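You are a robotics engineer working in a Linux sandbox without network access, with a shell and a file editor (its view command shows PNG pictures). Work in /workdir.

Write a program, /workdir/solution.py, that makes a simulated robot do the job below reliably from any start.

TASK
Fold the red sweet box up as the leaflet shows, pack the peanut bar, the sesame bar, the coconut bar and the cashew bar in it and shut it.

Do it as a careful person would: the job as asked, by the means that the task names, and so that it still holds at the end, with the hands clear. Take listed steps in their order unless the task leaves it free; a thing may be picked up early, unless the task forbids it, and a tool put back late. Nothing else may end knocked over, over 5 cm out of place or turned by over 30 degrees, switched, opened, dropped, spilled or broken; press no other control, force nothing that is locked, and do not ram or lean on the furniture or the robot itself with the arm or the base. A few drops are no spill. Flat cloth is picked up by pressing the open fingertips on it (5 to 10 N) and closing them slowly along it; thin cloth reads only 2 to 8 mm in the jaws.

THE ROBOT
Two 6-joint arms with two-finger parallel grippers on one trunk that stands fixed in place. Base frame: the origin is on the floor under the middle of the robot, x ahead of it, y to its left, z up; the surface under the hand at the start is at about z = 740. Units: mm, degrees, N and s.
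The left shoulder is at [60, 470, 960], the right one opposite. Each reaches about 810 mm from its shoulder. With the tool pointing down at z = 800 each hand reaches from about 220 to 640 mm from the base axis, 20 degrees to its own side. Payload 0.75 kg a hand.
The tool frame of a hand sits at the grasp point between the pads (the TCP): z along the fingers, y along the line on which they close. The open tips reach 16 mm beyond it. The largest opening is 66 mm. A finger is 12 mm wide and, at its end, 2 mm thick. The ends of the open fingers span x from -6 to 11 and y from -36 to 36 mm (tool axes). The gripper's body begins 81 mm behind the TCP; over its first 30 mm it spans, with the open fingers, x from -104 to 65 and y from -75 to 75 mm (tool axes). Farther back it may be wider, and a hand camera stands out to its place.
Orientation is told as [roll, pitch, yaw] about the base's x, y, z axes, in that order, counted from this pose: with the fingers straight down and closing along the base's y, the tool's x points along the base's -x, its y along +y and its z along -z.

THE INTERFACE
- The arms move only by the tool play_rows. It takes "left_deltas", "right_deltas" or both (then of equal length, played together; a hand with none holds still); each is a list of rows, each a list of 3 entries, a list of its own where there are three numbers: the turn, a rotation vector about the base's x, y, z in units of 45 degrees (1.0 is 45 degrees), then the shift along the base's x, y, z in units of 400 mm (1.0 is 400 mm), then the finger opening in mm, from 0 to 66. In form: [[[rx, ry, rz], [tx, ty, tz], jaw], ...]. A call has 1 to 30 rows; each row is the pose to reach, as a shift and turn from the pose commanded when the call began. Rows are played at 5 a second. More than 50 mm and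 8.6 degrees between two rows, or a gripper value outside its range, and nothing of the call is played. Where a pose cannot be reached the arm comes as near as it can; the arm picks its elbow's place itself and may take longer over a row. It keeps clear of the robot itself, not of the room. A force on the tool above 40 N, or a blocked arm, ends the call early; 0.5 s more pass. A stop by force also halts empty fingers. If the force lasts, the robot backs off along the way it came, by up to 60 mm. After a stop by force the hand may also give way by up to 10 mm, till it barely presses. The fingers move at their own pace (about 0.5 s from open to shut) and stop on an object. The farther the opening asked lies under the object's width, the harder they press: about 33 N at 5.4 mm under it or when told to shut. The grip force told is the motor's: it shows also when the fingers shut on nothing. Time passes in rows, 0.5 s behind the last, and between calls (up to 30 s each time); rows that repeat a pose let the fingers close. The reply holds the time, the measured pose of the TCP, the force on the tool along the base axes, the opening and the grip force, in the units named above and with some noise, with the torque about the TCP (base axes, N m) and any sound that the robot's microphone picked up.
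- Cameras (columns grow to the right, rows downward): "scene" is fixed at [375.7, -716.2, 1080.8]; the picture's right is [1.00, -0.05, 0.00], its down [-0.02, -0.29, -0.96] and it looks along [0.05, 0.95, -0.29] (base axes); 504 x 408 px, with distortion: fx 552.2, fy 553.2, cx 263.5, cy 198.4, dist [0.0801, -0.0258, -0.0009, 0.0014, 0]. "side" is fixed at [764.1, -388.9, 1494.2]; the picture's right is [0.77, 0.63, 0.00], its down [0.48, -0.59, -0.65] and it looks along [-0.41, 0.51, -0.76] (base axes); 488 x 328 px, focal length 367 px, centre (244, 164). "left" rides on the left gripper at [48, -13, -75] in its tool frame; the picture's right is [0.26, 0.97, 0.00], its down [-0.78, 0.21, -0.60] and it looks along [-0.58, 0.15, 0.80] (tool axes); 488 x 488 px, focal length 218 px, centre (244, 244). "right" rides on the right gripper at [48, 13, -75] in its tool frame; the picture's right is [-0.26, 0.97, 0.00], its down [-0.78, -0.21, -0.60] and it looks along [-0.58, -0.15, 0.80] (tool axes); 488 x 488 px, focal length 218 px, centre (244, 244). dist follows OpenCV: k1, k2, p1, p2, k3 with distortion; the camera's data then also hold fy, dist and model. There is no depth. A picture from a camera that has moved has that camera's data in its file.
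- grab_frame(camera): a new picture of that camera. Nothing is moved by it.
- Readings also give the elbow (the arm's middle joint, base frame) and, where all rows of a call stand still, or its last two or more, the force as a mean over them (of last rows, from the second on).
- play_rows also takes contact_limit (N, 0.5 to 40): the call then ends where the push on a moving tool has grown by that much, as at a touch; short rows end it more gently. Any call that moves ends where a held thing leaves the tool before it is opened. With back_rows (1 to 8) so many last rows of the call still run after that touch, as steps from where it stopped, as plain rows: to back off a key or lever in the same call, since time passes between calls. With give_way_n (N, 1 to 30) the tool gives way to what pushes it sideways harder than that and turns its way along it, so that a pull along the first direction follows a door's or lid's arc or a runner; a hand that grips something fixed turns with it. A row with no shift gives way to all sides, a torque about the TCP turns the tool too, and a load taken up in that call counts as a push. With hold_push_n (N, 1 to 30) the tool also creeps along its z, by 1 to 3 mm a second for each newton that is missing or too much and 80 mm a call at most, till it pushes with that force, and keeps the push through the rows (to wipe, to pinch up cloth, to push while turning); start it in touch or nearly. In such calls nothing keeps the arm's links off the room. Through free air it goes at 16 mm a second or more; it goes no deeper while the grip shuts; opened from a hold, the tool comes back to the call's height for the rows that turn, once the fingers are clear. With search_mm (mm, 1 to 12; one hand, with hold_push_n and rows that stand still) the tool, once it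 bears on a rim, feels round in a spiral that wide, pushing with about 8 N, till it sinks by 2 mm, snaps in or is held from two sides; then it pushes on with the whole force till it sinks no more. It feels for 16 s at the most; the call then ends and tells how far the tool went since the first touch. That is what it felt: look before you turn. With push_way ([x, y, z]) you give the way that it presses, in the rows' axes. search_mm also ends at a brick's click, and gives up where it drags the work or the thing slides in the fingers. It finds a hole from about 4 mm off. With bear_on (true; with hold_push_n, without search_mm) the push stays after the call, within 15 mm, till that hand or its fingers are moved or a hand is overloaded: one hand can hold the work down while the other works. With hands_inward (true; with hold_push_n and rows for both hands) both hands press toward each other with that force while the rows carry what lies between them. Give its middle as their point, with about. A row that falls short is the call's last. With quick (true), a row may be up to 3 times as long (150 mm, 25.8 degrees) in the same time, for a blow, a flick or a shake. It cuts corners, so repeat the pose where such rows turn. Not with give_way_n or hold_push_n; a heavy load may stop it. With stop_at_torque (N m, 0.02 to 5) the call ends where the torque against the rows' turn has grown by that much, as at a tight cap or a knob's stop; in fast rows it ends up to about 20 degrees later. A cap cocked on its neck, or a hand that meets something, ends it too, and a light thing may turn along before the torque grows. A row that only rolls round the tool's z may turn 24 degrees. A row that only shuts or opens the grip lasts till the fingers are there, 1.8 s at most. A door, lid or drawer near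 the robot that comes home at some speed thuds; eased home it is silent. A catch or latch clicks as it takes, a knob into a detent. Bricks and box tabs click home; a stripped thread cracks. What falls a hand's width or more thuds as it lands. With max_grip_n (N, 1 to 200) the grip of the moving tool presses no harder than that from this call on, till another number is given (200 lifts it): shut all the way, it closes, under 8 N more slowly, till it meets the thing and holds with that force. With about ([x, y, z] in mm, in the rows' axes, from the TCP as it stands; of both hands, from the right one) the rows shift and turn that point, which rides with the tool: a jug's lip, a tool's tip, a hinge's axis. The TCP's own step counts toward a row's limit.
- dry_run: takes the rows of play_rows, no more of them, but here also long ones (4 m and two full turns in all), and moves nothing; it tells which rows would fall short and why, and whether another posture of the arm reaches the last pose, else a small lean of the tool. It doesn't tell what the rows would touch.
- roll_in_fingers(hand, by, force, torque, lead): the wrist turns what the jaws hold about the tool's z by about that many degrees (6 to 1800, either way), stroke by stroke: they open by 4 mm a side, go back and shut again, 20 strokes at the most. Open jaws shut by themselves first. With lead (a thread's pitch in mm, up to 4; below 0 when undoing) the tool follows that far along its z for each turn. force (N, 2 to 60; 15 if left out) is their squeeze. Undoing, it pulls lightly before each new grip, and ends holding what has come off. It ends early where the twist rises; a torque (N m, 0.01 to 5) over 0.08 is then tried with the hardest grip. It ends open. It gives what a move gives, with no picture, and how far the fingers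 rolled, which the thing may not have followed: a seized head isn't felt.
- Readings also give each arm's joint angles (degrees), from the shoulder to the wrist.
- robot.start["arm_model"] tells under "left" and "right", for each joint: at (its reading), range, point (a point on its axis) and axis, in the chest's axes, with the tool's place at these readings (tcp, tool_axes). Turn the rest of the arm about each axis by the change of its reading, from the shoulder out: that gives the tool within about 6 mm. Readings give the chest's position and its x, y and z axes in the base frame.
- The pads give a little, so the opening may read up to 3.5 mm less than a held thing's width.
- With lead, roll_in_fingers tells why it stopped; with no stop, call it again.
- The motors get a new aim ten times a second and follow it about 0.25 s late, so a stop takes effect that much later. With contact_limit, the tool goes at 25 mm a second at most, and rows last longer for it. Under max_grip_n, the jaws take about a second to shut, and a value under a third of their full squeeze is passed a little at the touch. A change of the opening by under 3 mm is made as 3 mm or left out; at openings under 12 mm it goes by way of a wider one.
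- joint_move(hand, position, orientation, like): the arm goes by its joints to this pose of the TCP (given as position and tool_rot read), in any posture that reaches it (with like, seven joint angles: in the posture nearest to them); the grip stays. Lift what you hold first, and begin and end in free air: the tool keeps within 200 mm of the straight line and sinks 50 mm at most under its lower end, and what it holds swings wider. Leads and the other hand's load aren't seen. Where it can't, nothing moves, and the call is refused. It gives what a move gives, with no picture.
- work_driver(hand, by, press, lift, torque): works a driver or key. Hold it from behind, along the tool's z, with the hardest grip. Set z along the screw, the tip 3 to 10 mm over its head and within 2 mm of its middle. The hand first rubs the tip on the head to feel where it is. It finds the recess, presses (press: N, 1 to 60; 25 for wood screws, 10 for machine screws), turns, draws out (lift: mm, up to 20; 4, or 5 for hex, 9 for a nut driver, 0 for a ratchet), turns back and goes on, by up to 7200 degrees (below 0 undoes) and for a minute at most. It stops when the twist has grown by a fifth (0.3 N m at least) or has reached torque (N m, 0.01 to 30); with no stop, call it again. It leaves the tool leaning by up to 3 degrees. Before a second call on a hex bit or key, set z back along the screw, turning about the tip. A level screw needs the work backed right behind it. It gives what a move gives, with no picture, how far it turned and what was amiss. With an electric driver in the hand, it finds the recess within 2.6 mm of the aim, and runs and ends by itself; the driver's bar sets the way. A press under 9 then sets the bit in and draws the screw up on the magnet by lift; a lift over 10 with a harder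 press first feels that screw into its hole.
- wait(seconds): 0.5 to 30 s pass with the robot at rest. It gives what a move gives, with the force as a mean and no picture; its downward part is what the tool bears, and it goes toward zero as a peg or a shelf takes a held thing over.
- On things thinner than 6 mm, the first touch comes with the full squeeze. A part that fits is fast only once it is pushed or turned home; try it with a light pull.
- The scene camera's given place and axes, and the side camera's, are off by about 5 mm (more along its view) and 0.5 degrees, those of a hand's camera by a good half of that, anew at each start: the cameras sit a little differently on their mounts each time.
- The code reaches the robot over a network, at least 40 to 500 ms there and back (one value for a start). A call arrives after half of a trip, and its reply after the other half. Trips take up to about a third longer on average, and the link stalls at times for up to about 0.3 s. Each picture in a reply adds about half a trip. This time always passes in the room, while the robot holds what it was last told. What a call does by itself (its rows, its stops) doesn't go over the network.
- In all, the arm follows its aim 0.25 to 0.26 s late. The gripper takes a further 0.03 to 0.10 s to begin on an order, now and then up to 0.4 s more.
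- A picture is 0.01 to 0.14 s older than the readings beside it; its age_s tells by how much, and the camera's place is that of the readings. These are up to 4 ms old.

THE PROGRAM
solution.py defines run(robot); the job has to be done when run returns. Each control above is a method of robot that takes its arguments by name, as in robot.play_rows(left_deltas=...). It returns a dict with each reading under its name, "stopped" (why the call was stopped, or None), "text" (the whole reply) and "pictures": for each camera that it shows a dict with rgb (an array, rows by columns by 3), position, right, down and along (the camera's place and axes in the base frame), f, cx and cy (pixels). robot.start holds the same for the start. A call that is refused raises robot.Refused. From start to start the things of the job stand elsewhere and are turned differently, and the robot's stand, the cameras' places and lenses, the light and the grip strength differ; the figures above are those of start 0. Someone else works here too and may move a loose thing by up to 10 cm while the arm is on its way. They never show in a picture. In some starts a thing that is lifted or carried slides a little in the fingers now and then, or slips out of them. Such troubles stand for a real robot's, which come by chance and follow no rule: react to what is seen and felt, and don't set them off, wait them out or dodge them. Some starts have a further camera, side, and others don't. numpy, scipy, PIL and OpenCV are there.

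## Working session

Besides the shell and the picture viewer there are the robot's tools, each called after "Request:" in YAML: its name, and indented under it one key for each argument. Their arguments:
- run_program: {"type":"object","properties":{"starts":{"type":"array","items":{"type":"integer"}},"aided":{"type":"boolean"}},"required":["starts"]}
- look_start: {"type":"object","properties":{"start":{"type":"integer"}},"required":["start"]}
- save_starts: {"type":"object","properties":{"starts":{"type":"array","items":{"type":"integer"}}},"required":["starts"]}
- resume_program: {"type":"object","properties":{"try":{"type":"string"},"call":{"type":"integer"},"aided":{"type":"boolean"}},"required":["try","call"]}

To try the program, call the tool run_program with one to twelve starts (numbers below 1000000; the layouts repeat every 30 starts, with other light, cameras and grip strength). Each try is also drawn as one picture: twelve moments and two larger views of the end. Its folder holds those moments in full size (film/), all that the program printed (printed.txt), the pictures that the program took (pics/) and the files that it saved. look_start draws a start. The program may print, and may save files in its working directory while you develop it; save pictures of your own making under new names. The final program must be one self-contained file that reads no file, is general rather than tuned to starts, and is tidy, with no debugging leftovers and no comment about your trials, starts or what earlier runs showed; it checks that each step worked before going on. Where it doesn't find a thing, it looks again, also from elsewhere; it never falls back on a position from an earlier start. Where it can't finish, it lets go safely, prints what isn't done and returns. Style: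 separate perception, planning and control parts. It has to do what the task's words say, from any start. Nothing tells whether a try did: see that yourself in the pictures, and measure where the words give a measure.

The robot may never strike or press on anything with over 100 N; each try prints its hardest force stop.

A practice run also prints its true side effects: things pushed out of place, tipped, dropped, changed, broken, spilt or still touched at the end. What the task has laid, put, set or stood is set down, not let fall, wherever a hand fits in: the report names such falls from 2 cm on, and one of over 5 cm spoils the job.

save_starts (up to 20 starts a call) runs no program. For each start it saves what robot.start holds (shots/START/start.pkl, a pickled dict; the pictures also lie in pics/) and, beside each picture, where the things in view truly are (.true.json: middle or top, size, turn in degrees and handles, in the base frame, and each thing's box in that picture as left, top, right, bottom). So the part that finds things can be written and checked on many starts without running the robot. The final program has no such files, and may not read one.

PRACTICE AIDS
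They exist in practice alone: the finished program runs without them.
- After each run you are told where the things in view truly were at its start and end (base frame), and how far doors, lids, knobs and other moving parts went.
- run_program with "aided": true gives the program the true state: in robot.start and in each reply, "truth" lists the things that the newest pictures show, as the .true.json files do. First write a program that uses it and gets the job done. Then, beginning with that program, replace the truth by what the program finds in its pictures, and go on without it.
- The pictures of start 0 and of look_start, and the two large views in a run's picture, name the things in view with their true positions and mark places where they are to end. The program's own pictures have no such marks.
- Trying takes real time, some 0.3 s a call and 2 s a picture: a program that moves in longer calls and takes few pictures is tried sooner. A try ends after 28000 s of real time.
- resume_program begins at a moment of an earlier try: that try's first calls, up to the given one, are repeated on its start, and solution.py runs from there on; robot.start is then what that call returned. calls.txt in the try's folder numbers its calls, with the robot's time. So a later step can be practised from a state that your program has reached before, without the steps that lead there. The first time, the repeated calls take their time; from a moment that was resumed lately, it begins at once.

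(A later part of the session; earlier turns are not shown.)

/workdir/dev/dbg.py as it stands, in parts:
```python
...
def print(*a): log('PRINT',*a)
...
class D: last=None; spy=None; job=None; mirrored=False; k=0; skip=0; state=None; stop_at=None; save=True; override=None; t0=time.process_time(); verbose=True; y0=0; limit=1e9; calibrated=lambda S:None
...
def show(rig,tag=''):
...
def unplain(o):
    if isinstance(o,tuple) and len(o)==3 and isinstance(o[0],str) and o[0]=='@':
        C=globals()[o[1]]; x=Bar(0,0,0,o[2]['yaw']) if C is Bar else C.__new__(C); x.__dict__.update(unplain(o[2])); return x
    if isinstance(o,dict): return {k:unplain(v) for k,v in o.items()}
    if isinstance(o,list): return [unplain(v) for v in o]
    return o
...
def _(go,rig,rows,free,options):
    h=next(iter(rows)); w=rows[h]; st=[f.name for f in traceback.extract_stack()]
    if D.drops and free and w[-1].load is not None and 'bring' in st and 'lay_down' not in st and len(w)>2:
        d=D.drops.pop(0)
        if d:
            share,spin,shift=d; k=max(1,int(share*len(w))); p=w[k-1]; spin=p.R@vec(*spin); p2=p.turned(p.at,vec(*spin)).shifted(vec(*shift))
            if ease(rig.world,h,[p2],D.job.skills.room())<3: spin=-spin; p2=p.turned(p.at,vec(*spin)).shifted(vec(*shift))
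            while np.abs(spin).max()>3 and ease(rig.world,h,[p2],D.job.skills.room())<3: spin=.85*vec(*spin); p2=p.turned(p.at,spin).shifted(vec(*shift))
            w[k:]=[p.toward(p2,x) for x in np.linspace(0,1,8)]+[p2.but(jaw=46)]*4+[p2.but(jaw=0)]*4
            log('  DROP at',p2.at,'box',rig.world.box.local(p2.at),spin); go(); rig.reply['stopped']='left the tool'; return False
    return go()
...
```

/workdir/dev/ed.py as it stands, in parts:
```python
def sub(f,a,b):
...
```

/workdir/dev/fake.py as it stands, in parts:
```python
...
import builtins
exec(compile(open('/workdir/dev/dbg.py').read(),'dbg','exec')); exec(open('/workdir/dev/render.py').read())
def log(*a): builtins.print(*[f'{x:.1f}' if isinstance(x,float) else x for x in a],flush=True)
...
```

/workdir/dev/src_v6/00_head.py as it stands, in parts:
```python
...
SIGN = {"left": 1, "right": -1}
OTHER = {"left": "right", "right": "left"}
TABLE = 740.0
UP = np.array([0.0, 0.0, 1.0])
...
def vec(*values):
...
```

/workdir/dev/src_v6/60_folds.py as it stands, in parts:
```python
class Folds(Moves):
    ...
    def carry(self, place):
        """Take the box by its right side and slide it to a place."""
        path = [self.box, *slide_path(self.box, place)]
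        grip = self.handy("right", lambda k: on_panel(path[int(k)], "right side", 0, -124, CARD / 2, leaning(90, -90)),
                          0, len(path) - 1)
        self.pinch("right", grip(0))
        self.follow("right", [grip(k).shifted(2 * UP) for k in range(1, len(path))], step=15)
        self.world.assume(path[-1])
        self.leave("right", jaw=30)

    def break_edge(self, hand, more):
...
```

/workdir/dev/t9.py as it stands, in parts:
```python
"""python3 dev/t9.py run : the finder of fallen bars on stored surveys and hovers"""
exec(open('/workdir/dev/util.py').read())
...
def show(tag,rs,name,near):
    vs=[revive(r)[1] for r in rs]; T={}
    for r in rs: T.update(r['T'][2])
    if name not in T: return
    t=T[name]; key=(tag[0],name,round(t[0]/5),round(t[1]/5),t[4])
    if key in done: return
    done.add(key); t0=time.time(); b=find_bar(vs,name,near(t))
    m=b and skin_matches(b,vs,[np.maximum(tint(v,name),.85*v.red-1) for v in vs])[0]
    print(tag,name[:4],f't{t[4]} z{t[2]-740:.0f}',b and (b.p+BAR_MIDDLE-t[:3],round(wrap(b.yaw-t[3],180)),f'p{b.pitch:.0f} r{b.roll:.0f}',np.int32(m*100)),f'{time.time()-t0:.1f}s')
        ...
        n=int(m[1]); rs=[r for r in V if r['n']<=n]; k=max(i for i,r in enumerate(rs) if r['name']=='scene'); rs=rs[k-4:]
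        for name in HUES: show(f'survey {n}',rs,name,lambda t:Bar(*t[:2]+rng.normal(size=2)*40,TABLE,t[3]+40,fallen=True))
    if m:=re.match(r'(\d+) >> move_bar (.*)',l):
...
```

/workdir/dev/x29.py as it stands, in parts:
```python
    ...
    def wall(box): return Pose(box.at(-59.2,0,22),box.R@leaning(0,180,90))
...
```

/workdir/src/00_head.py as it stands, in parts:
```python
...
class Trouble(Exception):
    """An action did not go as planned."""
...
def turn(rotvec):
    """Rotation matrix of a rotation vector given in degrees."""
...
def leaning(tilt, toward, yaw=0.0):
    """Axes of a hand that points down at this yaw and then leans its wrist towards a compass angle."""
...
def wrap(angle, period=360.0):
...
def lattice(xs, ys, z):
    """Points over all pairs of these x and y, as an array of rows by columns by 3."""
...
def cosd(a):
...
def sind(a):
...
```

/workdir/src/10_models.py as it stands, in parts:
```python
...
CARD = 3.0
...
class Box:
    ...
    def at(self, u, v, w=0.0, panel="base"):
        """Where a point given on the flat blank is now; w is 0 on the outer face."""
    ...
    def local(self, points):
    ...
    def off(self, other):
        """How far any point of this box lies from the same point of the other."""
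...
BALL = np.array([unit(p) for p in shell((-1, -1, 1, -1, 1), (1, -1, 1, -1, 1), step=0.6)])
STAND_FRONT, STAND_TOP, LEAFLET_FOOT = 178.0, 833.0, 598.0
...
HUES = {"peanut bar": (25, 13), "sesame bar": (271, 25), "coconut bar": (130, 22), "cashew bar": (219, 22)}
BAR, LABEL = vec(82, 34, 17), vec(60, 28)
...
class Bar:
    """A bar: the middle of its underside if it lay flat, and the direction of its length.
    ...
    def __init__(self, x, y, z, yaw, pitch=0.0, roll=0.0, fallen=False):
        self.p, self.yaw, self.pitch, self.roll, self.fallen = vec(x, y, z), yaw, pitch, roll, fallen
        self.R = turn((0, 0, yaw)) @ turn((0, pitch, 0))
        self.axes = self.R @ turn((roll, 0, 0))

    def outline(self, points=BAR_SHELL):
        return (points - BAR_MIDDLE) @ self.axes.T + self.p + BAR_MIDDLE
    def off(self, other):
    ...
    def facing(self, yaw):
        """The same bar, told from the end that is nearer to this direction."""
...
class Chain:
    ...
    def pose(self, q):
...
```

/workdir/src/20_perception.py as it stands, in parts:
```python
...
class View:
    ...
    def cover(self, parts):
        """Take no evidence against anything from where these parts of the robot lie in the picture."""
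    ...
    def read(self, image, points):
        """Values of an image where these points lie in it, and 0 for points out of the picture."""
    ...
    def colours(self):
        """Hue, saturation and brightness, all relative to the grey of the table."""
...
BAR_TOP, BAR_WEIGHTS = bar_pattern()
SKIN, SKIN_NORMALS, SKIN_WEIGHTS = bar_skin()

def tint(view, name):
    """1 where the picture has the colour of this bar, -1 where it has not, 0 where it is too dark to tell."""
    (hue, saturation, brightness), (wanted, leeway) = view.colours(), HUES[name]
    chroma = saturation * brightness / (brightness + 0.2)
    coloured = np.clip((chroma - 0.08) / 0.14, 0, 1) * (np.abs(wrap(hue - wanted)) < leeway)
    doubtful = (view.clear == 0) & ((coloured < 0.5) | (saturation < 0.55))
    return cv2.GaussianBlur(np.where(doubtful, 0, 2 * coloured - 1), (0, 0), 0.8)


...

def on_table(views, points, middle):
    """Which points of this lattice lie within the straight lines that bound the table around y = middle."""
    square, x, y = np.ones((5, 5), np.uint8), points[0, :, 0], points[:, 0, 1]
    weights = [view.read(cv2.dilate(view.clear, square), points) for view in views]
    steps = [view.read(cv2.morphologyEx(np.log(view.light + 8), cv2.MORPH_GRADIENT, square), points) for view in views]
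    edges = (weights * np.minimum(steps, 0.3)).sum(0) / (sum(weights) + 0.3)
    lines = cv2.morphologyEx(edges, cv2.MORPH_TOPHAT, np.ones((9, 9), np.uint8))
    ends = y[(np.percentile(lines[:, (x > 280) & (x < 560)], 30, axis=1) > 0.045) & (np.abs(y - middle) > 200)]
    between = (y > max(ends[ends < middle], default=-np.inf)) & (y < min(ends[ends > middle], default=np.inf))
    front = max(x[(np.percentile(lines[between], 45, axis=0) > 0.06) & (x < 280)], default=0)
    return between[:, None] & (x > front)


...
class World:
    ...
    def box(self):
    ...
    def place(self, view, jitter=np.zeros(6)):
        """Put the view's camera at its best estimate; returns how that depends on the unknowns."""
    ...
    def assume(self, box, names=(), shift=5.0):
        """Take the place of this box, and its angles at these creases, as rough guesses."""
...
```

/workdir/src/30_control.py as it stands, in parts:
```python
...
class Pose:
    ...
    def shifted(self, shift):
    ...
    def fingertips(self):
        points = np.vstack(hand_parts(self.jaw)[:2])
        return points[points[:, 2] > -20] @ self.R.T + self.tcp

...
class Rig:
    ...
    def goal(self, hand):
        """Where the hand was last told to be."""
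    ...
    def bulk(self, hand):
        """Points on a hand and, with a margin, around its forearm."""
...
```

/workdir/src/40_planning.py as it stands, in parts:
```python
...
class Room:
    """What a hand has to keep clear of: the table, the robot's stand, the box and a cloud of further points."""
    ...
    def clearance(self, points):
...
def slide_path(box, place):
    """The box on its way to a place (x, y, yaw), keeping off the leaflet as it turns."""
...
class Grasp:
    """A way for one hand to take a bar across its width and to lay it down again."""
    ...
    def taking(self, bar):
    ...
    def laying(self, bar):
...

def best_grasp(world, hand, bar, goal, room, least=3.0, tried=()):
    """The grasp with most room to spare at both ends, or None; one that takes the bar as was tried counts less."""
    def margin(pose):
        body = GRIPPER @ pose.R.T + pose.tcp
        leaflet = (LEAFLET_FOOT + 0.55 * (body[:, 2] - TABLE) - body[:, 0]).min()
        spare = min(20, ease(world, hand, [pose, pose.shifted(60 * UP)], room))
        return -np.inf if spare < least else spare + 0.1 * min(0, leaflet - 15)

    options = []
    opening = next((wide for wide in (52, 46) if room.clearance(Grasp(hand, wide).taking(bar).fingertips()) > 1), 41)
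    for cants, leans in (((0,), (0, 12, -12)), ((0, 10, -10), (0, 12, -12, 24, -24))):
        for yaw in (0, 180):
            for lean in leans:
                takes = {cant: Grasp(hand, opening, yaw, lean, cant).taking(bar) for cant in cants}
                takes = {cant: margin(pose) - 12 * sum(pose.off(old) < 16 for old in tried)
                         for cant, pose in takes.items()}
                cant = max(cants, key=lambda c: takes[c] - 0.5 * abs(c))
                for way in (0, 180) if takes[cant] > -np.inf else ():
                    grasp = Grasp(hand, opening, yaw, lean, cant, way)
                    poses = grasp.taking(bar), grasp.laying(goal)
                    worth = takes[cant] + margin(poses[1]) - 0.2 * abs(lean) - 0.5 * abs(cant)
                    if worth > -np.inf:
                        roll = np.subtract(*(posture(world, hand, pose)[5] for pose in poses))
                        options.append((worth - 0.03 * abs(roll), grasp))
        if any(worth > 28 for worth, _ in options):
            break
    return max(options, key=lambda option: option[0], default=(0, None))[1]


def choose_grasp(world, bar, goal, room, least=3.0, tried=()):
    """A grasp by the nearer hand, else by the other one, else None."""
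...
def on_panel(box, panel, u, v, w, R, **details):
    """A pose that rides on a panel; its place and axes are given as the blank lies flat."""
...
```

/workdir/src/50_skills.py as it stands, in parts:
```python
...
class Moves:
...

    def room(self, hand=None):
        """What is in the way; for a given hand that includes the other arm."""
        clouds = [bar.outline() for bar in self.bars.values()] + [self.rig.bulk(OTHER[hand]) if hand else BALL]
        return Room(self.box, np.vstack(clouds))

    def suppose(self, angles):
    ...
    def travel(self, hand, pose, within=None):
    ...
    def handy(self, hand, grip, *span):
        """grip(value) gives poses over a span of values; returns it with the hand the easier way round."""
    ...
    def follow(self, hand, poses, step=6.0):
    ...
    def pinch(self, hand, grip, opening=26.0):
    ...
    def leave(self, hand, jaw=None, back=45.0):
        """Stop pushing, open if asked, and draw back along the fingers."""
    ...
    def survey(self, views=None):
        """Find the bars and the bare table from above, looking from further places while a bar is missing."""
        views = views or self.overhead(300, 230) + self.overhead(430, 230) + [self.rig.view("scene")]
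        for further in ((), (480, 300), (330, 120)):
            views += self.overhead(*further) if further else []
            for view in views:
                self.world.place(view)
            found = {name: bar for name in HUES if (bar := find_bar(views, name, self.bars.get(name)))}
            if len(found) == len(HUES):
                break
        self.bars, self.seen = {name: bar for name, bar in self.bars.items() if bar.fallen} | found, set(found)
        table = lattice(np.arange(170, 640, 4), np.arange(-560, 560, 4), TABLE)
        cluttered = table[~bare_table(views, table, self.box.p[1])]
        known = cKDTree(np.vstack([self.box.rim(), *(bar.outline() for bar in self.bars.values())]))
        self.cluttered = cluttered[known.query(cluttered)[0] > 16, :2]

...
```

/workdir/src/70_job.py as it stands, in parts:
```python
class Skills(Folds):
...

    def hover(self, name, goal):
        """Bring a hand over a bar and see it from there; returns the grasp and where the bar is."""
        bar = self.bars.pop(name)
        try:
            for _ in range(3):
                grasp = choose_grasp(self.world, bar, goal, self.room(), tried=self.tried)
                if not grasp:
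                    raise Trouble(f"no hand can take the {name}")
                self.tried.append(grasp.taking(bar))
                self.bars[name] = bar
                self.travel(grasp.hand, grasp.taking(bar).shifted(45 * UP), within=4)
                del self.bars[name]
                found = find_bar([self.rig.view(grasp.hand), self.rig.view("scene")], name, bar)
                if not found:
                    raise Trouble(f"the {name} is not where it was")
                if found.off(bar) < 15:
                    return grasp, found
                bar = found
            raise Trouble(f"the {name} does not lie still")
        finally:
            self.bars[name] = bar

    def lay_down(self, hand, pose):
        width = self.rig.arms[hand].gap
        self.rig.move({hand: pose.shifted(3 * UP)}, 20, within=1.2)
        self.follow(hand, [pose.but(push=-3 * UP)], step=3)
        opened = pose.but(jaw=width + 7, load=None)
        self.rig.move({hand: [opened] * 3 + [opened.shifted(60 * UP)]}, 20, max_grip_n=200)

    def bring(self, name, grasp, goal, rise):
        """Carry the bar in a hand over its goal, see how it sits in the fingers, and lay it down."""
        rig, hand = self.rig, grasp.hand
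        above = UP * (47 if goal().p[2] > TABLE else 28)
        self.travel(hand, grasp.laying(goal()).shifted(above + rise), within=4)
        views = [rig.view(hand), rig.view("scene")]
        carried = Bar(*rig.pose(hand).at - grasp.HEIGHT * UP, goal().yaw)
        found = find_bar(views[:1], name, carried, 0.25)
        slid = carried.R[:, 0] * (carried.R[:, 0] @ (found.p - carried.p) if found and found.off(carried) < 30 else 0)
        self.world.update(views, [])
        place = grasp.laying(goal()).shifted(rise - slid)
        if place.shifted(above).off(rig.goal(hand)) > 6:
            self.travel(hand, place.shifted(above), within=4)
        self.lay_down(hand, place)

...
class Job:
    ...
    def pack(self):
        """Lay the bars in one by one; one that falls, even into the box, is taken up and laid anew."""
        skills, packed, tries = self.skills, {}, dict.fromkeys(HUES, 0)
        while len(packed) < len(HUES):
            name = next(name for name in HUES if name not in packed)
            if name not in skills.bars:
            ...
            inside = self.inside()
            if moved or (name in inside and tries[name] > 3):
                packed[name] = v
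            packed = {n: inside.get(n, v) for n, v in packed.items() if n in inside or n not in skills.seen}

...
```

Request:
resume_program:
  try: "058_start35"
  call: 535
  aided: true

```text
start 35: the program ran to its end; ended at 1344 s after 147 calls; force stops 0; side effects: bar peanut was dropped, not set down; peanut bar was let fall 15 cm into its place; picture: runs/060_start35/film.png
truly, at the start (base frame, mm): red sweet box middle [342.0, 26.0, 741.0], turned -118.0 degrees; peanut bar middle [287.0, 240.0, 748.0], turned -145.0 degrees; red sweet box inside top [343.0, 25.0, 743.0], turned -118.0 degrees; sesame bar middle [533.0, 224.0, 748.0], turned 130.0 degrees; coconut bar middle [378.0, -285.0, 748.0], turned -30.0 degrees; cashew bar middle [479.0, -199.0, 748.0], turned -173.0 degrees; red sweet box right back ear middle [356.0, -121.0, 741.0], turned to 0.0 degrees (shut 90.0, open 0.0); red sweet box right side middle [284.0, -82.0, 741.0], turned to 0.0 degrees (shut 90.0, open 0.0); red sweet box right lid wing middle [433.0, -151.0, 741.0], turned to 0.0 degrees (shut 90.0, open 0.0); red sweet box back wall middle [415.0, -14.0, 741.0], turned to -0.0 degrees (shut 90.0, open 0.0); red sweet box right front ear middle [209.0, -41.0, 741.0], turned to -0.0 degrees (shut 90.0, open 0.0); red sweet box lid middle [484.0, -51.0, 741.0], turned to -0.0 degrees (shut 90.0, open 0.0); red sweet box left front ear middle [325.0, 174.0, 741.0], turned to -0.0 degrees (shut 90.0, open 0.0); red sweet box front wall middle [269.0, 66.0, 741.0], turned to -0.0 degrees (shut 90.0, open 0.0); red sweet box left side middle [400.0, 133.0, 741.0], turned to 0.0 degrees (shut 90.0, open 0.0); red sweet box wall top middle [248.0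, 77.0, 741.0], turned to -0.0 degrees (shut 90.0, open 0.0)
truly, at the end (base frame, mm): red sweet box middle [337.0, 5.0, 741.0], turned -8.0 degrees; peanut bar middle [210.0, 292.0, 748.0], turned -102.0 degrees; red sweet box inside top [338.0, 7.0, 743.0], turned -8.0 degrees; sesame bar middle [544.0, 241.0, 748.0], turned 150.0 degrees; coconut bar middle [378.0, -285.0, 748.0], turned -30.0 degrees; cashew bar middle [477.0, -225.0, 748.0], turned -150.0 degrees; red sweet box lid flap middle [359.0, 169.0, 868.0], turned to 60.9 degrees (shut 90.0, open 0.0); red sweet box right lid wing middle [448.0, 115.0, 821.0], turned to 97.3 degrees (shut 90.0, open 0.0); red sweet box lid middle [355.0, 137.0, 810.0], turned to 12.3 degrees (shut 90.0, open 0.0); red sweet box left lid wing middle [259.0, 140.0, 821.0], turned to 96.7 degrees (shut 90.0, open 0.0); red sweet box wall top middle [330.0, -54.0, 783.0], turned to 88.9 degrees (shut 90.0, open 0.0); red sweet box right back ear middle [423.0, 56.0, 762.0], turned to 84.0 degrees (shut 90.0, open 0.0); yellow dumpling middle [443.0, 413.0, 759.0], turned 42.0 degrees; red sweet box back wall middle [348.0, 83.0, 754.0], turned to 36.8 degrees (shut 90.0, open 0.0); yellow dumpling middle [386.0, 412.0, 759.0], turned 123.0 degrees; red sweet box front wall middle [329.0, -57.0, 762.0], turned to 89.3 degrees (shut 90.0, open 0.0)
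truly, parts that move: red sweet box right back ear turns from 90 (shut) to 0 (open) degrees: 0 at the start, 0 to 84 on the way, 84 at the end; red sweet box right side turns from 90 (shut) to 0 (open) degrees: 0 at the start, 0 to 0 on the way, 0 at the end; red sweet box right lid wing turns from 90 (shut) to 0 (open) degrees: 0 at the start, 0 to 97.3 on the way, 97.3 at the end; red sweet box back wall turns from 90 (shut) to 0 (open) degrees: -0 at the start, -0 to 36.8 on the way, 36.8 at the end; red sweet box right front ear turns from 90 (shut) to 0 (open) degrees: -0 at the start, -0 to -0 on the way, -0 at the end; red sweet box lid turns from 90 (shut) to 0 (open) degrees: -0 at the start, -0 to 12.3 on the way, 12.3 at the end; red sweet box left front ear turns from 90 (shut) to 0 (open) degrees: -0 at the start, -0 to -0 on the way, -0 at the end; red sweet box front wall turns from 90 (shut) to 0 (open) degrees: -0 at the start, -0 to 89.3 on the way, 89.3 at the end
```

```bash
cd /workdir && grep -v "^[0-9]* look\|follow\|survey {" runs/060_start35/out.txt | sed -E 's/\[ +/[/g; s/  +/ /g' | cut -c1-150 | uniq | head -40; grep -n "NEAR=" dev/fake.py | cut -c1-120
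```

```text
resumed at 1090.7 with runs/058_start35/535.ck 1090.7
mirrored True
=== 17 pack n=535 t=1091 cpu=0
535 >> move_bar peanut bar
 DROP at [331.9 -238.6 913.8] box [231.3 -36.5 173.7] [-21.8 44.5 10.2]
 !call 542 ['heard: thud']
PRINT Trouble in move_bar: the peanut bar slipped from the fingers
 fallen pean [209 -291 750] y101 p0 r0 / [210 -292 748] y102 t0
556 >> move_bar peanut bar
 !call 557 ["left hand out of reach, approached as far as the arm can: row 19 (row 19: the arm would meet the robot's body;"]
PRINT Trouble in move_bar: a pose was out of reach
 fallen pean [209 -291 750] y101 p0 r0 / [210 -292 748] y102 t0
574 >> move_bar peanut bar
 !call 575 ["left hand out of reach, approached as far as the arm can: row 23 (row 23: the arm would meet the robot's body;"]
PRINT Trouble in move_bar: a pose was out of reach
 fallen pean [209 -291 750] y101 p0 r0 / [210 -292 748] y102 t0
592 >> move_bar peanut bar
 !call 593 ["left hand out of reach, approached as far as the arm can: row 14 (row 14: the arm would meet the robot's body;"]
PRINT Trouble in move_bar: a pose was out of reach
 fallen pean [208 -291 750] y101 p0 r0 / [210 -292 748] y102 t0
610 >> move_bar peanut bar
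 !call 611 ["left hand out of reach, approached as far as the arm can: row 14 (row 14: the arm would meet the robot's body;"]
PRINT Trouble in move_bar: a pose was out of reach
 fallen pean [209 -291 750] y101 p0 r0 / [210 -292 748] y102 t0
628 >> move_bar peanut bar
 !call 629 ["left hand out of reach, approached as far as the arm can: row 12 (row 12: the arm would meet the robot's body;"]
PRINT Trouble in move_bar: a pose was out of reach
 fallen pean [209 -291 750] y101 p0 r0 / [210 -292 748] y102 t0
646 >> move_bar peanut bar
 !call 647 ["left hand out of reach, approached as far as the arm can: row 19 (row 19: the arm would meet the robot's body;"]
PRINT Trouble in move_bar: a pose was out of reach
 fallen pean [209 -291 750] y101 p0 r0 / [210 -292 748] y102 t0
664 >> move_bar peanut bar
 !call 665 ["left hand out of reach, approached as far as the arm can: row 23 (row 23: the arm would meet the robot's body;"]
PRINT Trouble in move_bar: a pose was out of reach
 fallen pean [209 -291 750] y101 p0 r0 / [210 -292 748] y102 t0
TROUBLE the peanut bar cannot be packed
END n=682 t=1344 cpu=30
84:        NEAR={17:258,5:231,6:225,7:220,11:222,12:225,13:225}; y=P[...,1]*(-1 if D.mirrored else 1)
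```

```bash
cd /workdir && ./build.sh "D.override=0; D.verbose=2; D.limit=3600; D.drops=[(1,(0,0,0),(35,0,10)),(1,(0,0,0),(0,50,15)),None,(1,(0,20,25),(0,0,15)),(1,(60,0,0),(25,0,25)),None,(1,(0,0,25),(15,0,10)),(.6,(75,0,0),(0,30,20)),None,(1,(0,0,0),(8,0,0)),None]" runs/058_start35/535.ck
```

```text
(no output)
```

Request:
resume_program:
  try: "058_start35"
  call: 535
  aided: true

```text
start 35: the program ran to its end; ended at 1611 s after 292 calls; force stops 0; side effects: peanut bar was let fall 4 cm into its place; picture: runs/061_start35/film.png
truly, at the start (base frame, mm): red sweet box middle [342.0, 26.0, 741.0], turned -118.0 degrees; peanut bar middle [287.0, 240.0, 748.0], turned -145.0 degrees; red sweet box inside top [343.0, 25.0, 743.0], turned -118.0 degrees; sesame bar middle [533.0, 224.0, 748.0], turned 130.0 degrees; coconut bar middle [378.0, -285.0, 748.0], turned -30.0 degrees; cashew bar middle [479.0, -199.0, 748.0], turned -173.0 degrees; red sweet box right back ear middle [356.0, -121.0, 741.0], turned to 0.0 degrees (shut 90.0, open 0.0); red sweet box right side middle [284.0, -82.0, 741.0], turned to 0.0 degrees (shut 90.0, open 0.0); red sweet box right lid wing middle [433.0, -151.0, 741.0], turned to 0.0 degrees (shut 90.0, open 0.0); red sweet box back wall middle [415.0, -14.0, 741.0], turned to -0.0 degrees (shut 90.0, open 0.0); red sweet box right front ear middle [209.0, -41.0, 741.0], turned to -0.0 degrees (shut 90.0, open 0.0); red sweet box lid middle [484.0, -51.0, 741.0], turned to -0.0 degrees (shut 90.0, open 0.0); red sweet box left front ear middle [325.0, 174.0, 741.0], turned to -0.0 degrees (shut 90.0, open 0.0); red sweet box front wall middle [269.0, 66.0, 741.0], turned to -0.0 degrees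 (shut 90.0, open 0.0); red sweet box left side middle [400.0, 133.0, 741.0], turned to 0.0 degrees (shut 90.0, open 0.0); red sweet box wall top middle [248.0, 77.0, 741.0], turned to -0.0 degrees (shut 90.0, open 0.0)
truly, at the end (base frame, mm): red sweet box middle [293.0, -37.0, 741.0], turned -8.0 degrees; peanut bar middle [382.0, -42.0, 760.0], turned -98.0 degrees; red sweet box inside top [293.0, -35.0, 743.0], turned -8.0 degrees; sesame bar middle [544.0, 241.0, 748.0], turned 150.0 degrees; coconut bar middle [378.0, -285.0, 748.0], turned -30.0 degrees; cashew bar middle [477.0, -225.0, 748.0], turned -150.0 degrees; red sweet box lid flap middle [317.0, 132.0, 864.0], turned to 60.8 degrees (shut 90.0, open 0.0); red sweet box lid middle [312.0, 98.0, 807.0], turned to 10.8 degrees (shut 90.0, open 0.0); red sweet box right lid wing middle [405.0, 75.0, 819.0], turned to 97.2 degrees (shut 90.0, open 0.0); red sweet box left lid wing middle [216.0, 102.0, 819.0], turned to 96.6 degrees (shut 90.0, open 0.0); red sweet box wall top middle [284.0, -96.0, 783.0], turned to 88.9 degrees (shut 90.0, open 0.0); red sweet box front wall middle [284.0, -99.0, 762.0], turned to 89.3 degrees (shut 90.0, open 0.0); red sweet box inner wall middle [285.0, -92.0, 763.0], turned to 90.1 degrees (shut 90.0, open 0.0); white dumpling middle [328.0, 414.0, 759.0], turned 52.0 degrees; yellow dumpling middle [386.0, 412.0, 759.0], turned 123.0 degrees; white dumpling middle [270.0, 412.0, 759.0], turned -51.0 degrees
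truly, parts that move: red sweet box right back ear turns from 90 (shut) to 0 (open) degrees: 0 at the start, 0 to 84.6 on the way, 84.4 at the end; red sweet box right side turns from 90 (shut) to 0 (open) degrees: 0 at the start, 0 to 89.6 on the way, 89.6 at the end; red sweet box right lid wing turns from 90 (shut) to 0 (open) degrees: 0 at the start, 0 to 97.3 on the way, 97.2 at the end; red sweet box back wall turns from 90 (shut) to 0 (open) degrees: -0 at the start, -0 to 36.8 on the way, 35.6 at the end; red sweet box right front ear turns from 90 (shut) to 0 (open) degrees: -0 at the start, -0 to 89.5 on the way, 89.5 at the end; red sweet box lid turns from 90 (shut) to 0 (open) degrees: -0 at the start, -0 to 12.3 on the way, 10.8 at the end; red sweet box left front ear turns from 90 (shut) to 0 (open) degrees: -0 at the start, -0 to 89.5 on the way, 89.5 at the end; red sweet box front wall turns from 90 (shut) to 0 (open) degrees: -0 at the start, -0 to 89.3 on the way, 89.3 at the end
```

```bash
cd /workdir && grep -v "follow\|survey {" runs/061_start35/out.txt | sed -E 's/\[ +/[/g; s/  +/ /g; s/look.* box/look box/' | cut -c1-130 | uniq | head -50; python3 dev/see.py 061 right,left 548,567,568,569,590,591,592 0.6 2>&1 | tail -2; cat dev/see.py
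```

```text
resumed at 1090.7 with runs/058_start35/535.ck 1090.7
mirrored True
=== 17 pack n=535 t=1091 cpu=0
535 >> move_bar peanut bar
 DROP at [435.3 1.8 807. ] box [6.1 96.7 67. ] [0. 0. 0.]
PRINT Trouble in move_bar: the peanut bar slipped from the fingers
548 look box(338,-5,-83)/(337,-5,-82) pean!7mm,-5deg,tilt90
 fallen pean [429 -1 769] y96 p-1 r103 / [426 0 760] y97 t90
557 >> move_bar peanut bar
 560 hover right open 52 pean [429 0 776] y98 p-2 r94 / [426 0 760] y97 t90
PRINT Trouble in move_bar: the fingers missed the peanut bar
572 look box(335,-5,-83)/(334,-5,-83) pean!3mm,-0deg,tilt90
 fallen pean [428 0 758] y96 p0 r90 / [426 0 760] y97 t90
581 >> move_bar peanut bar
 591 hover right open 52 pean [422 -8 807] y94 p17 r82 / [426 0 760] y97 t90
PRINT Trouble in move_bar: the fingers missed the peanut bar
600 look box(336,-5,-83)/(334,-5,-83) pean!5mm,2deg,tilt90
 fallen pean [428 0 758] y96 p0 r90 / [426 0 760] y97 t90
609 >> move_bar peanut bar
 615 hover right open 52 pean [427 -1 783] y97 p1 r94 / [426 0 760] y97 t90
PRINT Trouble in move_bar: the fingers missed the peanut bar
625 look box(325,-7,-83)/(324,-7,-82) pean!4mm,-0deg,tilt90
 fallen pean [416 -4 764] y96 p8 r110 / [412 -2 760] y98 t90
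634 >> move_bar peanut bar
 637 hover right open 52 pean [416 0 767] y98 p-0 r110 / [412 -2 760] y98 t90
 DROP at [386.6 49.6 817. ] box [-48. 68.4 77. ] [0. 0. 0.]
PRINT Trouble in move_bar: the peanut bar slipped from the fingers
649 look box(294,37,-82)/(293,37,-82) pean!8mm,-2deg,tilt90
 fallen pean [387 43 770] y96 p3 r96 / [382 42 760] y98 t90
658 >> carry [340. -10. -83.]
 !call 659 ["left hand out of reach, approached as far as the arm can: row 16 (row 16: the arm would meet the robot's body;"]
PRINT Trouble in carry: a pose was out of reach
666 look box(294,37,-82)/(293,37,-82) pean!7mm,-5deg,tilt90
666 >> carry [340. -10. -83.]
 !call 667 ["left hand out of reach, approached as far as the arm can: row 17 (row 17: the arm would meet the robot's body;"]
PRINT Trouble in carry: a pose was out of reach
673 look box(296,38,-82)/(293,37,-82) pean!6mm,-6deg,tilt90
673 >> carry [340. -10. -83.]
 !call 674 ["left hand out of reach, approached as far as the arm can: row 17 (row 17: the arm would meet the robot's body;"]
PRINT Trouble in carry: a pose was out of reach
680 look box(296,38,-82)/(293,37,-82) pean!7mm,-6deg,tilt90
680 >> carry [340. -10. -83.]
 !call 681 ["left hand out of reach, approached as far as the arm can: row 17 (row 17: the arm would meet the robot's body;"]
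PRINT Trouble in carry: a pose was out of reach
687 look box(296,38,-82)/(293,37,-82) pean!7mm,-6deg,tilt90
687 >> carry [340. -10. -83.]
 !call 688 ["left hand out of reach, approached as far as the arm can: row 17 (row 17: the arm would meet the robot's body;"]
PRINT Trouble in carry: a pose was out of reach
694 look box(296,38,-82)/(293,37,-82) pean!6mm,-7deg,tilt90
694 >> carry [340. -10. -83.]
"""python3 dev/see.py run camera n1,n2.. [scale] [x0,y0,x1,y1] [draw]: montage of the views taken at/after these call numbers"""
exec(open('/workdir/dev/util.py').read())
d=last_run() if sys.argv[1]=='last' else (glob.glob(f'/workdir/runs/{sys.argv[1]}')+glob.glob(f'/workdir/runs/{sys.argv[1]}_*'))[0]
V=load_views(d); ims=[]; labs=[]; scale=float(sys.argv[4]) if len(sys.argv)>4 else 1
for cam in sys.argv[2].split(','):
    for n in sys.argv[3].split(','):
        r=min((r for r in V if r['name']==cam),key=lambda r:abs(r['n']-int(n))); W,v=revive(r)
        im=draw(W.box,v,scale) if 'draw' in sys.argv else cv2.resize((255*(v.rgb/255.)**0.75).astype(np.uint8),None,fx=scale,fy=scale,interpolation=cv2.INTER_CUBIC)
        if len(sys.argv)>5 and ',' in sys.argv[5]:
            x0,y0,x1,y1=[int(float(a)*scale) for a in sys.argv[5].split(',')]; im=im[y0:y1,x0:x1]
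        ims.append(np.ascontiguousarray(im)); labs.append(f"{cam} {r['n']}")
mont(ims,'/workdir/tmp/see.png',min(len(ims),max(1,1500//ims[0].shape[1])),labels=labs)
```

```bash
cd /workdir && for d in runs/05[68]_start*; do awk -v d=${d#runs/} '/>> /{a=$3" "$4; n=$1} /has been moved|not where it was|lie still/{ print d, n, a, substr($0,18,70)}' $d/out.txt; done | cut -c1-150; python3 - <<'E'
import re,glob
for d in sorted(glob.glob('/workdir/runs/05[68]_start*')):
    last=None; act=''; out=[]
    for l in open(d+'/out.txt'):
        if '>>' in l: act+=' '+l.split()[2]
        m=re.match(r'(\d+) (look|bearings).*/\((-?\d+),(-?\d+),(-?\d+)\)',l)
        if m:
            p=[int(m[i]) for i in (3,4,5)]
            if last and abs(p[0]-last[0])+abs(p[1]-last[1])+2*abs(p[2]-last[2])>22 and 'drag' not in act and 'carry' not in act: out.append(f'{m[1]}{act} {last}->{p}')
            last=p; act=''
    if out: print(d[-11:],out)
E
```

```text
(no output)
```

```bash
cd /workdir && python3 - <<'E'
import sys; sys.path.insert(0,'dev')
from ed import sub
sub('src/60_folds.py','''        """Take the box by its right side and slide it to a place."""
        path = [self.box, *slide_path(self.box, place)]
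        grip = self.handy("right", lambda k: on_panel(path[int(k)], "right side", 0, -124, CARD / 2, leaning(90, -90)),
                          0, len(path) - 1)
        self.pinch("right", grip(0))
        self.follow("right", [grip(k).shifted(2 * UP) for k in range(1, len(path))], step=15)
        self.world.assume(path[-1])
        self.leave("right", jaw=30)
''','''        """Take the box by its right side, unless that is close to the robot's stand, and slide it to a place."""
        hand = "right" if self.box.at(0, -101.5)[0] > STAND_FRONT + 37 else "left"
        s, path = SIGN[hand], [self.box, *slide_path(self.box, place)]
        grip = self.handy(hand, lambda k: on_panel(path[int(k)], hand + " side", 0, s * 124, CARD / 2, leaning(90, s * 90)),
                          0, len(path) - 1)
        self.pinch(hand, grip(0))
        self.follow(hand, [grip(k).shifted(2 * UP) for k in range(1, len(path))], step=15)
        self.world.assume(path[-1])
        self.leave(hand, jaw=30)
''')
s=open('src/20_perception.py').read()
a=s.index('def tint('); b=s.index('def on_table(')
s=s[:a]+'''def tint(view, name, fallen=False):
    """1 where the picture has the colour of this bar, -1 where it has not, 0 where it is too dark to tell.

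    The red of the box says little against a fallen bar, which may lie half hidden by a wall.
    """
    (hue, saturation, brightness), (wanted, leeway) = view.colours(), HUES[name]
    chroma = saturation * brightness / (brightness + 0.2)
    coloured = np.clip((chroma - 0.08) / 0.14, 0, 1) * (np.abs(wrap(hue - wanted)) < leeway)
    doubtful = (view.clear == 0) & ((coloured < 0.5) | (saturation < 0.55))
    image = cv2.GaussianBlur(np.where(doubtful, 0, 2 * coloured - 1), (0, 0), 0.8)
    return np.maximum(image, 0.75 * view.red - 1) if fallen else image


def climb(worth, start, steps):
    """Numbers near start at which worth is greatest, searched for in about these steps."""
    simplex = np.vstack([np.zeros(len(steps)), np.diag(steps)]) + start
    return minimize(lambda x: -worth(x), start, method="Nelder-Mead",
                    options={"initial_simplex": simplex, "xatol": 0.2, "fatol": 0.002}).x


def skin_matches(bar, views, tints):
    """For each view: how well the faces of this bar agree with it (up to 1), and about how many pixels they cover."""
    points, normals, rows = bar.outline(SKIN), SKIN_NORMALS @ bar.axes.T, []
    for view, image in zip(views, tints):
        sight = view.eye - points
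        area = np.maximum(0, (sight * normals).sum(1)) / np.linalg.norm(sight, axis=1) ** 3 * view.focal[0] ** 2
        covered = area @ np.abs(SKIN_WEIGHTS) + 1e-9
        rows.append((view.read(image, points) * area @ SKIN_WEIGHTS / covered, covered))
    return np.transpose(rows)


def find_bar(views, name, near=None, least=0.4):
    """The bar of this name as these views show it, or None.  near is where and how it should lie, which is tried first."""
    fallen = bool(near and near.fallen)
    tints = [tint(view, name, fallen) for view in views]

    def matches(bar):
        if fallen:
            return skin_matches(bar, views, tints)[0]
        return vec(*[view.read(image, bar.outline(BAR_TOP)) @ BAR_WEIGHTS for view, image in zip(views, tints)])

    def refine(first):
        sharp = vec(*[min(2, view.focal[0] / np.linalg.norm(view.eye - first.p)) ** 2 for view in views])

        def moved(by):
            return Bar(*first.p + vec(*by[:2], 0), first.yaw + by[2], first.pitch, first.roll, fallen)

        bar = moved(climb(lambda by: matches(moved(by)) @ sharp / sharp.max(), np.zeros(3), (4, 4, 6)))
        return matches(bar).max(), bar

    def candidate(floor, cell=3.0):
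        table = lattice(np.arange(150, 720, cell), np.arange(-650, 650, cell), floor + BAR[2])
        votes = np.float32(sum(np.maximum(view.read(image, table), 0) for view, image in zip(views, tints)))
        best = (-np.inf,)
        for yaw in range(0, 180, 12):
            pattern = np.zeros((33, 33), np.float32)
            column, row = np.int32(np.round((BAR_TOP @ turn((0, 0, yaw)).T)[:, :2] / cell) + 16).T
            np.add.at(pattern, (row, column), BAR_WEIGHTS)
            score = cv2.filter2D(votes, -1, pattern, borderType=cv2.BORDER_CONSTANT)
            k = np.unravel_index(score.argmax(), score.shape)
            best = max(best, (score[k], *table[k][:2], floor, yaw))
        return Bar(*best[1:])

    found = [refine(near)] if near else []
    for floor in () if fallen else (TABLE, TABLE + CARD + BAR[2]):
        if not found or max(match for match, _ in found) < 0.65:
            found.append(refine(candidate(floor)))
    match, bar = max(found, key=lambda pair: pair[0] + 0.1 * (pair is found[0]))
    return bar.facing((near or bar).yaw) if match > least else None


def resting_bar(x, y, height, yaw, pitch, roll):
    """A fallen bar whose lowest corner is so high over the table."""
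    low = Bar(x, y, 0, yaw, pitch, roll).outline()[:, 2].min()
    return Bar(x, y, TABLE + abs(height) - low, yaw, pitch, wrap(roll), fallen=True)


def find_fallen_bar(views, name, near):
    """The bar of this name in whatever way it has come to lie within some 200 mm of near, or None."""
    tints = [tint(view, name, fallen=True) for view in views]
    table = lattice(*(middle + np.arange(-200, 201, 4) for middle in near.p[:2]), TABLE + BAR[2])
    colour = [cv2.GaussianBlur(np.maximum(view.read(image, table), 0), (0, 0), 6) for view, image in zip(views, tints)]
    votes = sum(share * ((view.eye - table)[..., 2] / np.linalg.norm(view.eye - table, axis=2)) ** 2
                for view, share in zip(views, colour))

    def fit(cell):
        """The best fit at a cell of the table, with any face up, by the views that show the bar's colour there."""
        weights = vec(*[(share[cell] > 0.04) * min(1, 1.5 * np.linalg.norm(view.eye - table[cell]) / view.focal[0]) ** 2
                        for view, share in zip(views, colour)])

        def worth(numbers):
            return skin_matches(resting_bar(*numbers), views, tints).prod(0) @ weights - abs(numbers[2])

        starts = [max(([*table[cell][:2], 0, yaw, pitch, roll] for yaw in range(0, 180, 15) for pitch in (0, 35, -35)),
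                      key=worth) for roll in (0, 90, 180, 270)]
        fits = [climb(worth, start, (8, 8, 6, 10, 15, 15)) for start in starts]
        x, y, height, yaw, pitch, roll = climb(worth, max(fits, key=worth), (4, 4, 4, 5, 8, 8))
        if max(abs(height), abs(pitch), 0.7 * abs(wrap(roll, 90))) < 8:
            height, pitch, roll = CARD / 2, 0, roll - wrap(roll, 90)
        bar = resting_bar(x, y, height, yaw, pitch, roll)
        return np.linalg.norm(np.sort(np.r_[0, 0, skin_matches(bar, views, tints)[0]])[-3:]), bar

    found = []
    while len(found) < 3 and not any(match > 0.8 for match, _ in found):
        cell = np.unravel_index(votes.argmax(), votes.shape)
        votes[np.linalg.norm(table - table[cell], axis=2) < 70] = 0
        found.append(fit(cell))
    match, bar = max(found, key=lambda pair: pair[0])
    return bar if match > 0.55 else None


'''+s[b:]
open('src/20_perception.py','w').write(s)
sub('src/50_skills.py','''            found = {name: bar for name in HUES if (bar := find_bar(views, name, self.bars.get(name)))}
            if len(found) == len(HUES):
                break
        self.bars, self.seen = {name: bar for name, bar in self.bars.items() if bar.fallen} | found, set(found)
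''','''            found = {name: (find_fallen_bar if name in fallen else find_bar)(views, name, self.bars.get(name))
                     for name in HUES}
            if all(found.values()):
                break
        self.seen = {name for name in HUES if found[name]}
        self.bars = {name: found[name] or self.bars[name] for name in HUES if found[name] or name in fallen}
''')
sub('src/50_skills.py','''        for further in ((), (480, 300), (330, 120)):''','''        fallen = [name for name, bar in self.bars.items() if bar.fallen]
        for further in ((), (480, 300), (330, 120)):''')
sub('src/30_control.py','points[:, 2] > -20]','points[:, 2] > 3]')
sub('src/40_planning.py','''    opening = next((wide for wide in (52, 46) if room.clearance(Grasp(hand, wide).taking(bar).fingertips()) > 1), 41)
''','''    opening = bar.width + max(7, finger_room(bar, room))
''')
sub('src/40_planning.py','''def best_grasp(''','''def finger_room(bar, room):
    """By how much more than a bar's width, up to 18 mm, the fingertips can be opened beside it."""
    spare = 0
    for wider in (2, 7, 12, 18):
        if room.clearance(Grasp(None, bar.width + wider).taking(bar).fingertips()) < 0:
            break
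        spare = wider
    return spare


def best_grasp(''')
sub('src/10_models.py','''        self.axes = self.R @ turn((roll, 0, 0))
''','''        self.axes = self.R @ turn((roll, 0, 0))
        self.width = BAR[1] * abs(cosd(roll)) + BAR[2] * abs(sind(roll))
''')
sub('src/50_skills.py','''    def room(self, hand=None):
        """What is in the way; for a given hand that includes the other arm."""
        clouds = [bar.outline() for bar in self.bars.values()] + [self.rig.bulk(OTHER[hand]) if hand else BALL]
        return Room(self.box, np.vstack(clouds))
''','''    def room(self, hand=None, but=None):
        """What is in the way, but for one bar; for a given hand that includes the other arm."""
        clouds = [bar.outline() for name, bar in self.bars.items() if name != but]
        return Room(self.box, np.vstack(clouds + [self.rig.bulk(OTHER[hand]) if hand else BALL]))
''')
s=open('src/70_job.py').read()
a=s.index('    def hover('); b=s.index('    def lay_down(')
s=s[:a]+'''    def hover(self, name, goal):
        """Bring a hand over a bar and see it from there; returns the grasp and where the bar is."""
        for _ in range(3):
            bar = self.bars[name]
            grasp = choose_grasp(self.world, bar, goal, self.room(but=name), tried=self.tried)
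            if not grasp:
                raise Trouble(f"no hand can take the {name}")
            self.tried.append(grasp.taking(bar))
            self.travel(grasp.hand, grasp.taking(bar).shifted(45 * UP), within=4)
            found = find_bar([self.rig.view(grasp.hand), self.rig.view("scene")], name, bar)
            if not found:
                raise Trouble(f"the {name} is not where it was")
            self.bars[name] = found
            if found.off(bar) < 15:
                return grasp, found
        raise Trouble(f"the {name} does not lie still")

'''+s[b:]
open('src/70_job.py','w').write(s)
sub('src/70_job.py','''        """Carry the bar in a hand over its goal, see how it sits in the fingers, and lay it down."""
        rig, hand = self.rig, grasp.hand
        above = UP * (47 if goal().p[2] > TABLE else 28)
        self.travel(hand, grasp.laying(goal()).shifted(above + rise), within=4)
''','''        """Carry the bar in a hand over its goal, see how it sits in the fingers, and lay it down.

        A bar from the front crosses the box's wall lengthwise, in line with its place.
        """
        rig, hand, into_box = self.rig, grasp.hand, goal().p[2] > TABLE
        above = UP * (47 if into_box else 28)
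        over = grasp.laying(goal()).shifted(above + rise)
        if into_box and self.box.local(rig.pose(hand).at)[0] < -110 and hand == "left":
            self.travel(hand, over.shifted(-118 * self.box.R[:, 0]))
        self.travel(hand, over, within=4)
''')
sub('src/70_job.py','''            if moved or (name in inside and tries[name] > 3):
''','''            if moved or name in inside and (tries[name] > 3 or finger_room(skills.bars[name], skills.room(but=name)) < 7):
''')
sub('src/70_job.py','''one that falls, even into the box, is taken up and laid anew."""''','''one that falls into the box is laid anew if the fingers fit beside it."""''')
sub('dev/dbg.py',"'lay_down' not in st and len(w)>2:","'lay_down' not in st and len(w)>2 and (D.drops[0] is None or D.drops[0][0]<1 or rig.world.box.local(w[-1].at)[0]>-60):")
sub('dev/dbg.py',"x=Bar(0,0,0,o[2]['yaw']) if","x=Bar(0,0,0,o[2]['yaw'],o[2].get('pitch',0),o[2].get('roll',0)) if")
sub('dev/t9.py',"b=find_bar(vs,name,near(t))","b=(find_bar if tag[0]=='h' else find_fallen_bar)(vs,name,near(t))")
sub('dev/t9.py',"[np.maximum(tint(v,name),.85*v.red-1) for v in vs]","[tint(v,name,True) for v in vs]")
sub('dev/t9.py',"for name in HUES: show(f'survey","for name in [x for x in HUES if x[:4] in ' '.join(sys.argv)]: show(f'survey")
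E
(OMP_NUM_THREADS=1 python3 dev/t9.py 061 pean > tmp/o2.txt &  OMP_NUM_THREADS=1 python3 dev/t9.py 059 pean sesa > tmp/o1.txt; wait); cat tmp/o[12].txt | sed -E 's/array|np.float64//g; s/  +/ /g; s/, dtype=int32//; s/\.,/,/g'
```

```text
survey 566 pean t0 z8 (([-1, 1, 2.]), 0, 'p0 r0', ([ 0, 77, 0, 22, -15, 0, 0, 0, 89])) 3.0s
survey 566 sesa t0 z8 (([-0, -1, 2.]), -1, 'p0 r0', ([ 0, 59, 0, 70, 40, 0, 70, 0, 58])) 3.5s
hover 568 pean t0 z8 (([-0, 3, 2.]), 0, 'p-0 r-4', ([ 81, -15])) 0.0s
survey 673 pean t0 z11 (([ 2, 2, -1.]), 1, 'p0 r0', ([36, 36, 37, 47, 7])) 4.2s
hover 677 sesa t0 z8 (([-0, -1, 0.]), 0, 'p0 r0', ([96, 21])) 0.1s
survey 709 sesa t0 z11 (([ 1, 0, -1.]), 0, 'p0 r0', ([33, 35, 0, 0, -3, 0, 0, 75, 71])) 3.6s
hover 711 sesa t0 z11 (([1, 1, 1.]), -1, 'p1 r-3', ([93, -7])) 0.0s
hover 732 coco t0 z8 (([ 1, -1, 0.]), 0, 'p0 r0', ([95, 64])) 0.0s
survey 762 sesa t0 z11 (([ 0, 1, -1.]), 0, 'p0 r0', ([26, 34, 0, 0, 2, 0, 0, 71, 79])) 2.8s
hover 764 coco t0 z8 (([ 1, -0, 2.]), 0, 'p2 r0', ([91, 58])) 0.0s
survey 557 pean t90 z20 (([ 5, -5, 4.]), 0, 'p7 r104', ([ 9, 0, 56, 35, 44])) 1.5s
hover 557 pean t90 z20 (([-4, -4, 28.]), 5, 'p-58 r93', ([43, 23])) 0.0s
survey 634 pean t90 z20 (([ 4, -2, 6.]), -3, 'p10 r109', ([41, 11, 43, 32, 40])) 4.2s
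hover 634 pean t90 z20 (([ 0, 0, 16.]), -1, 'p-0 r109', ([59, 51])) 0.1s
survey 658 pean t90 z20 (([ 6, -3, 5.]), -2, 'p9 r98', ([62, 34, 40, 27, 49])) 1.7s
```

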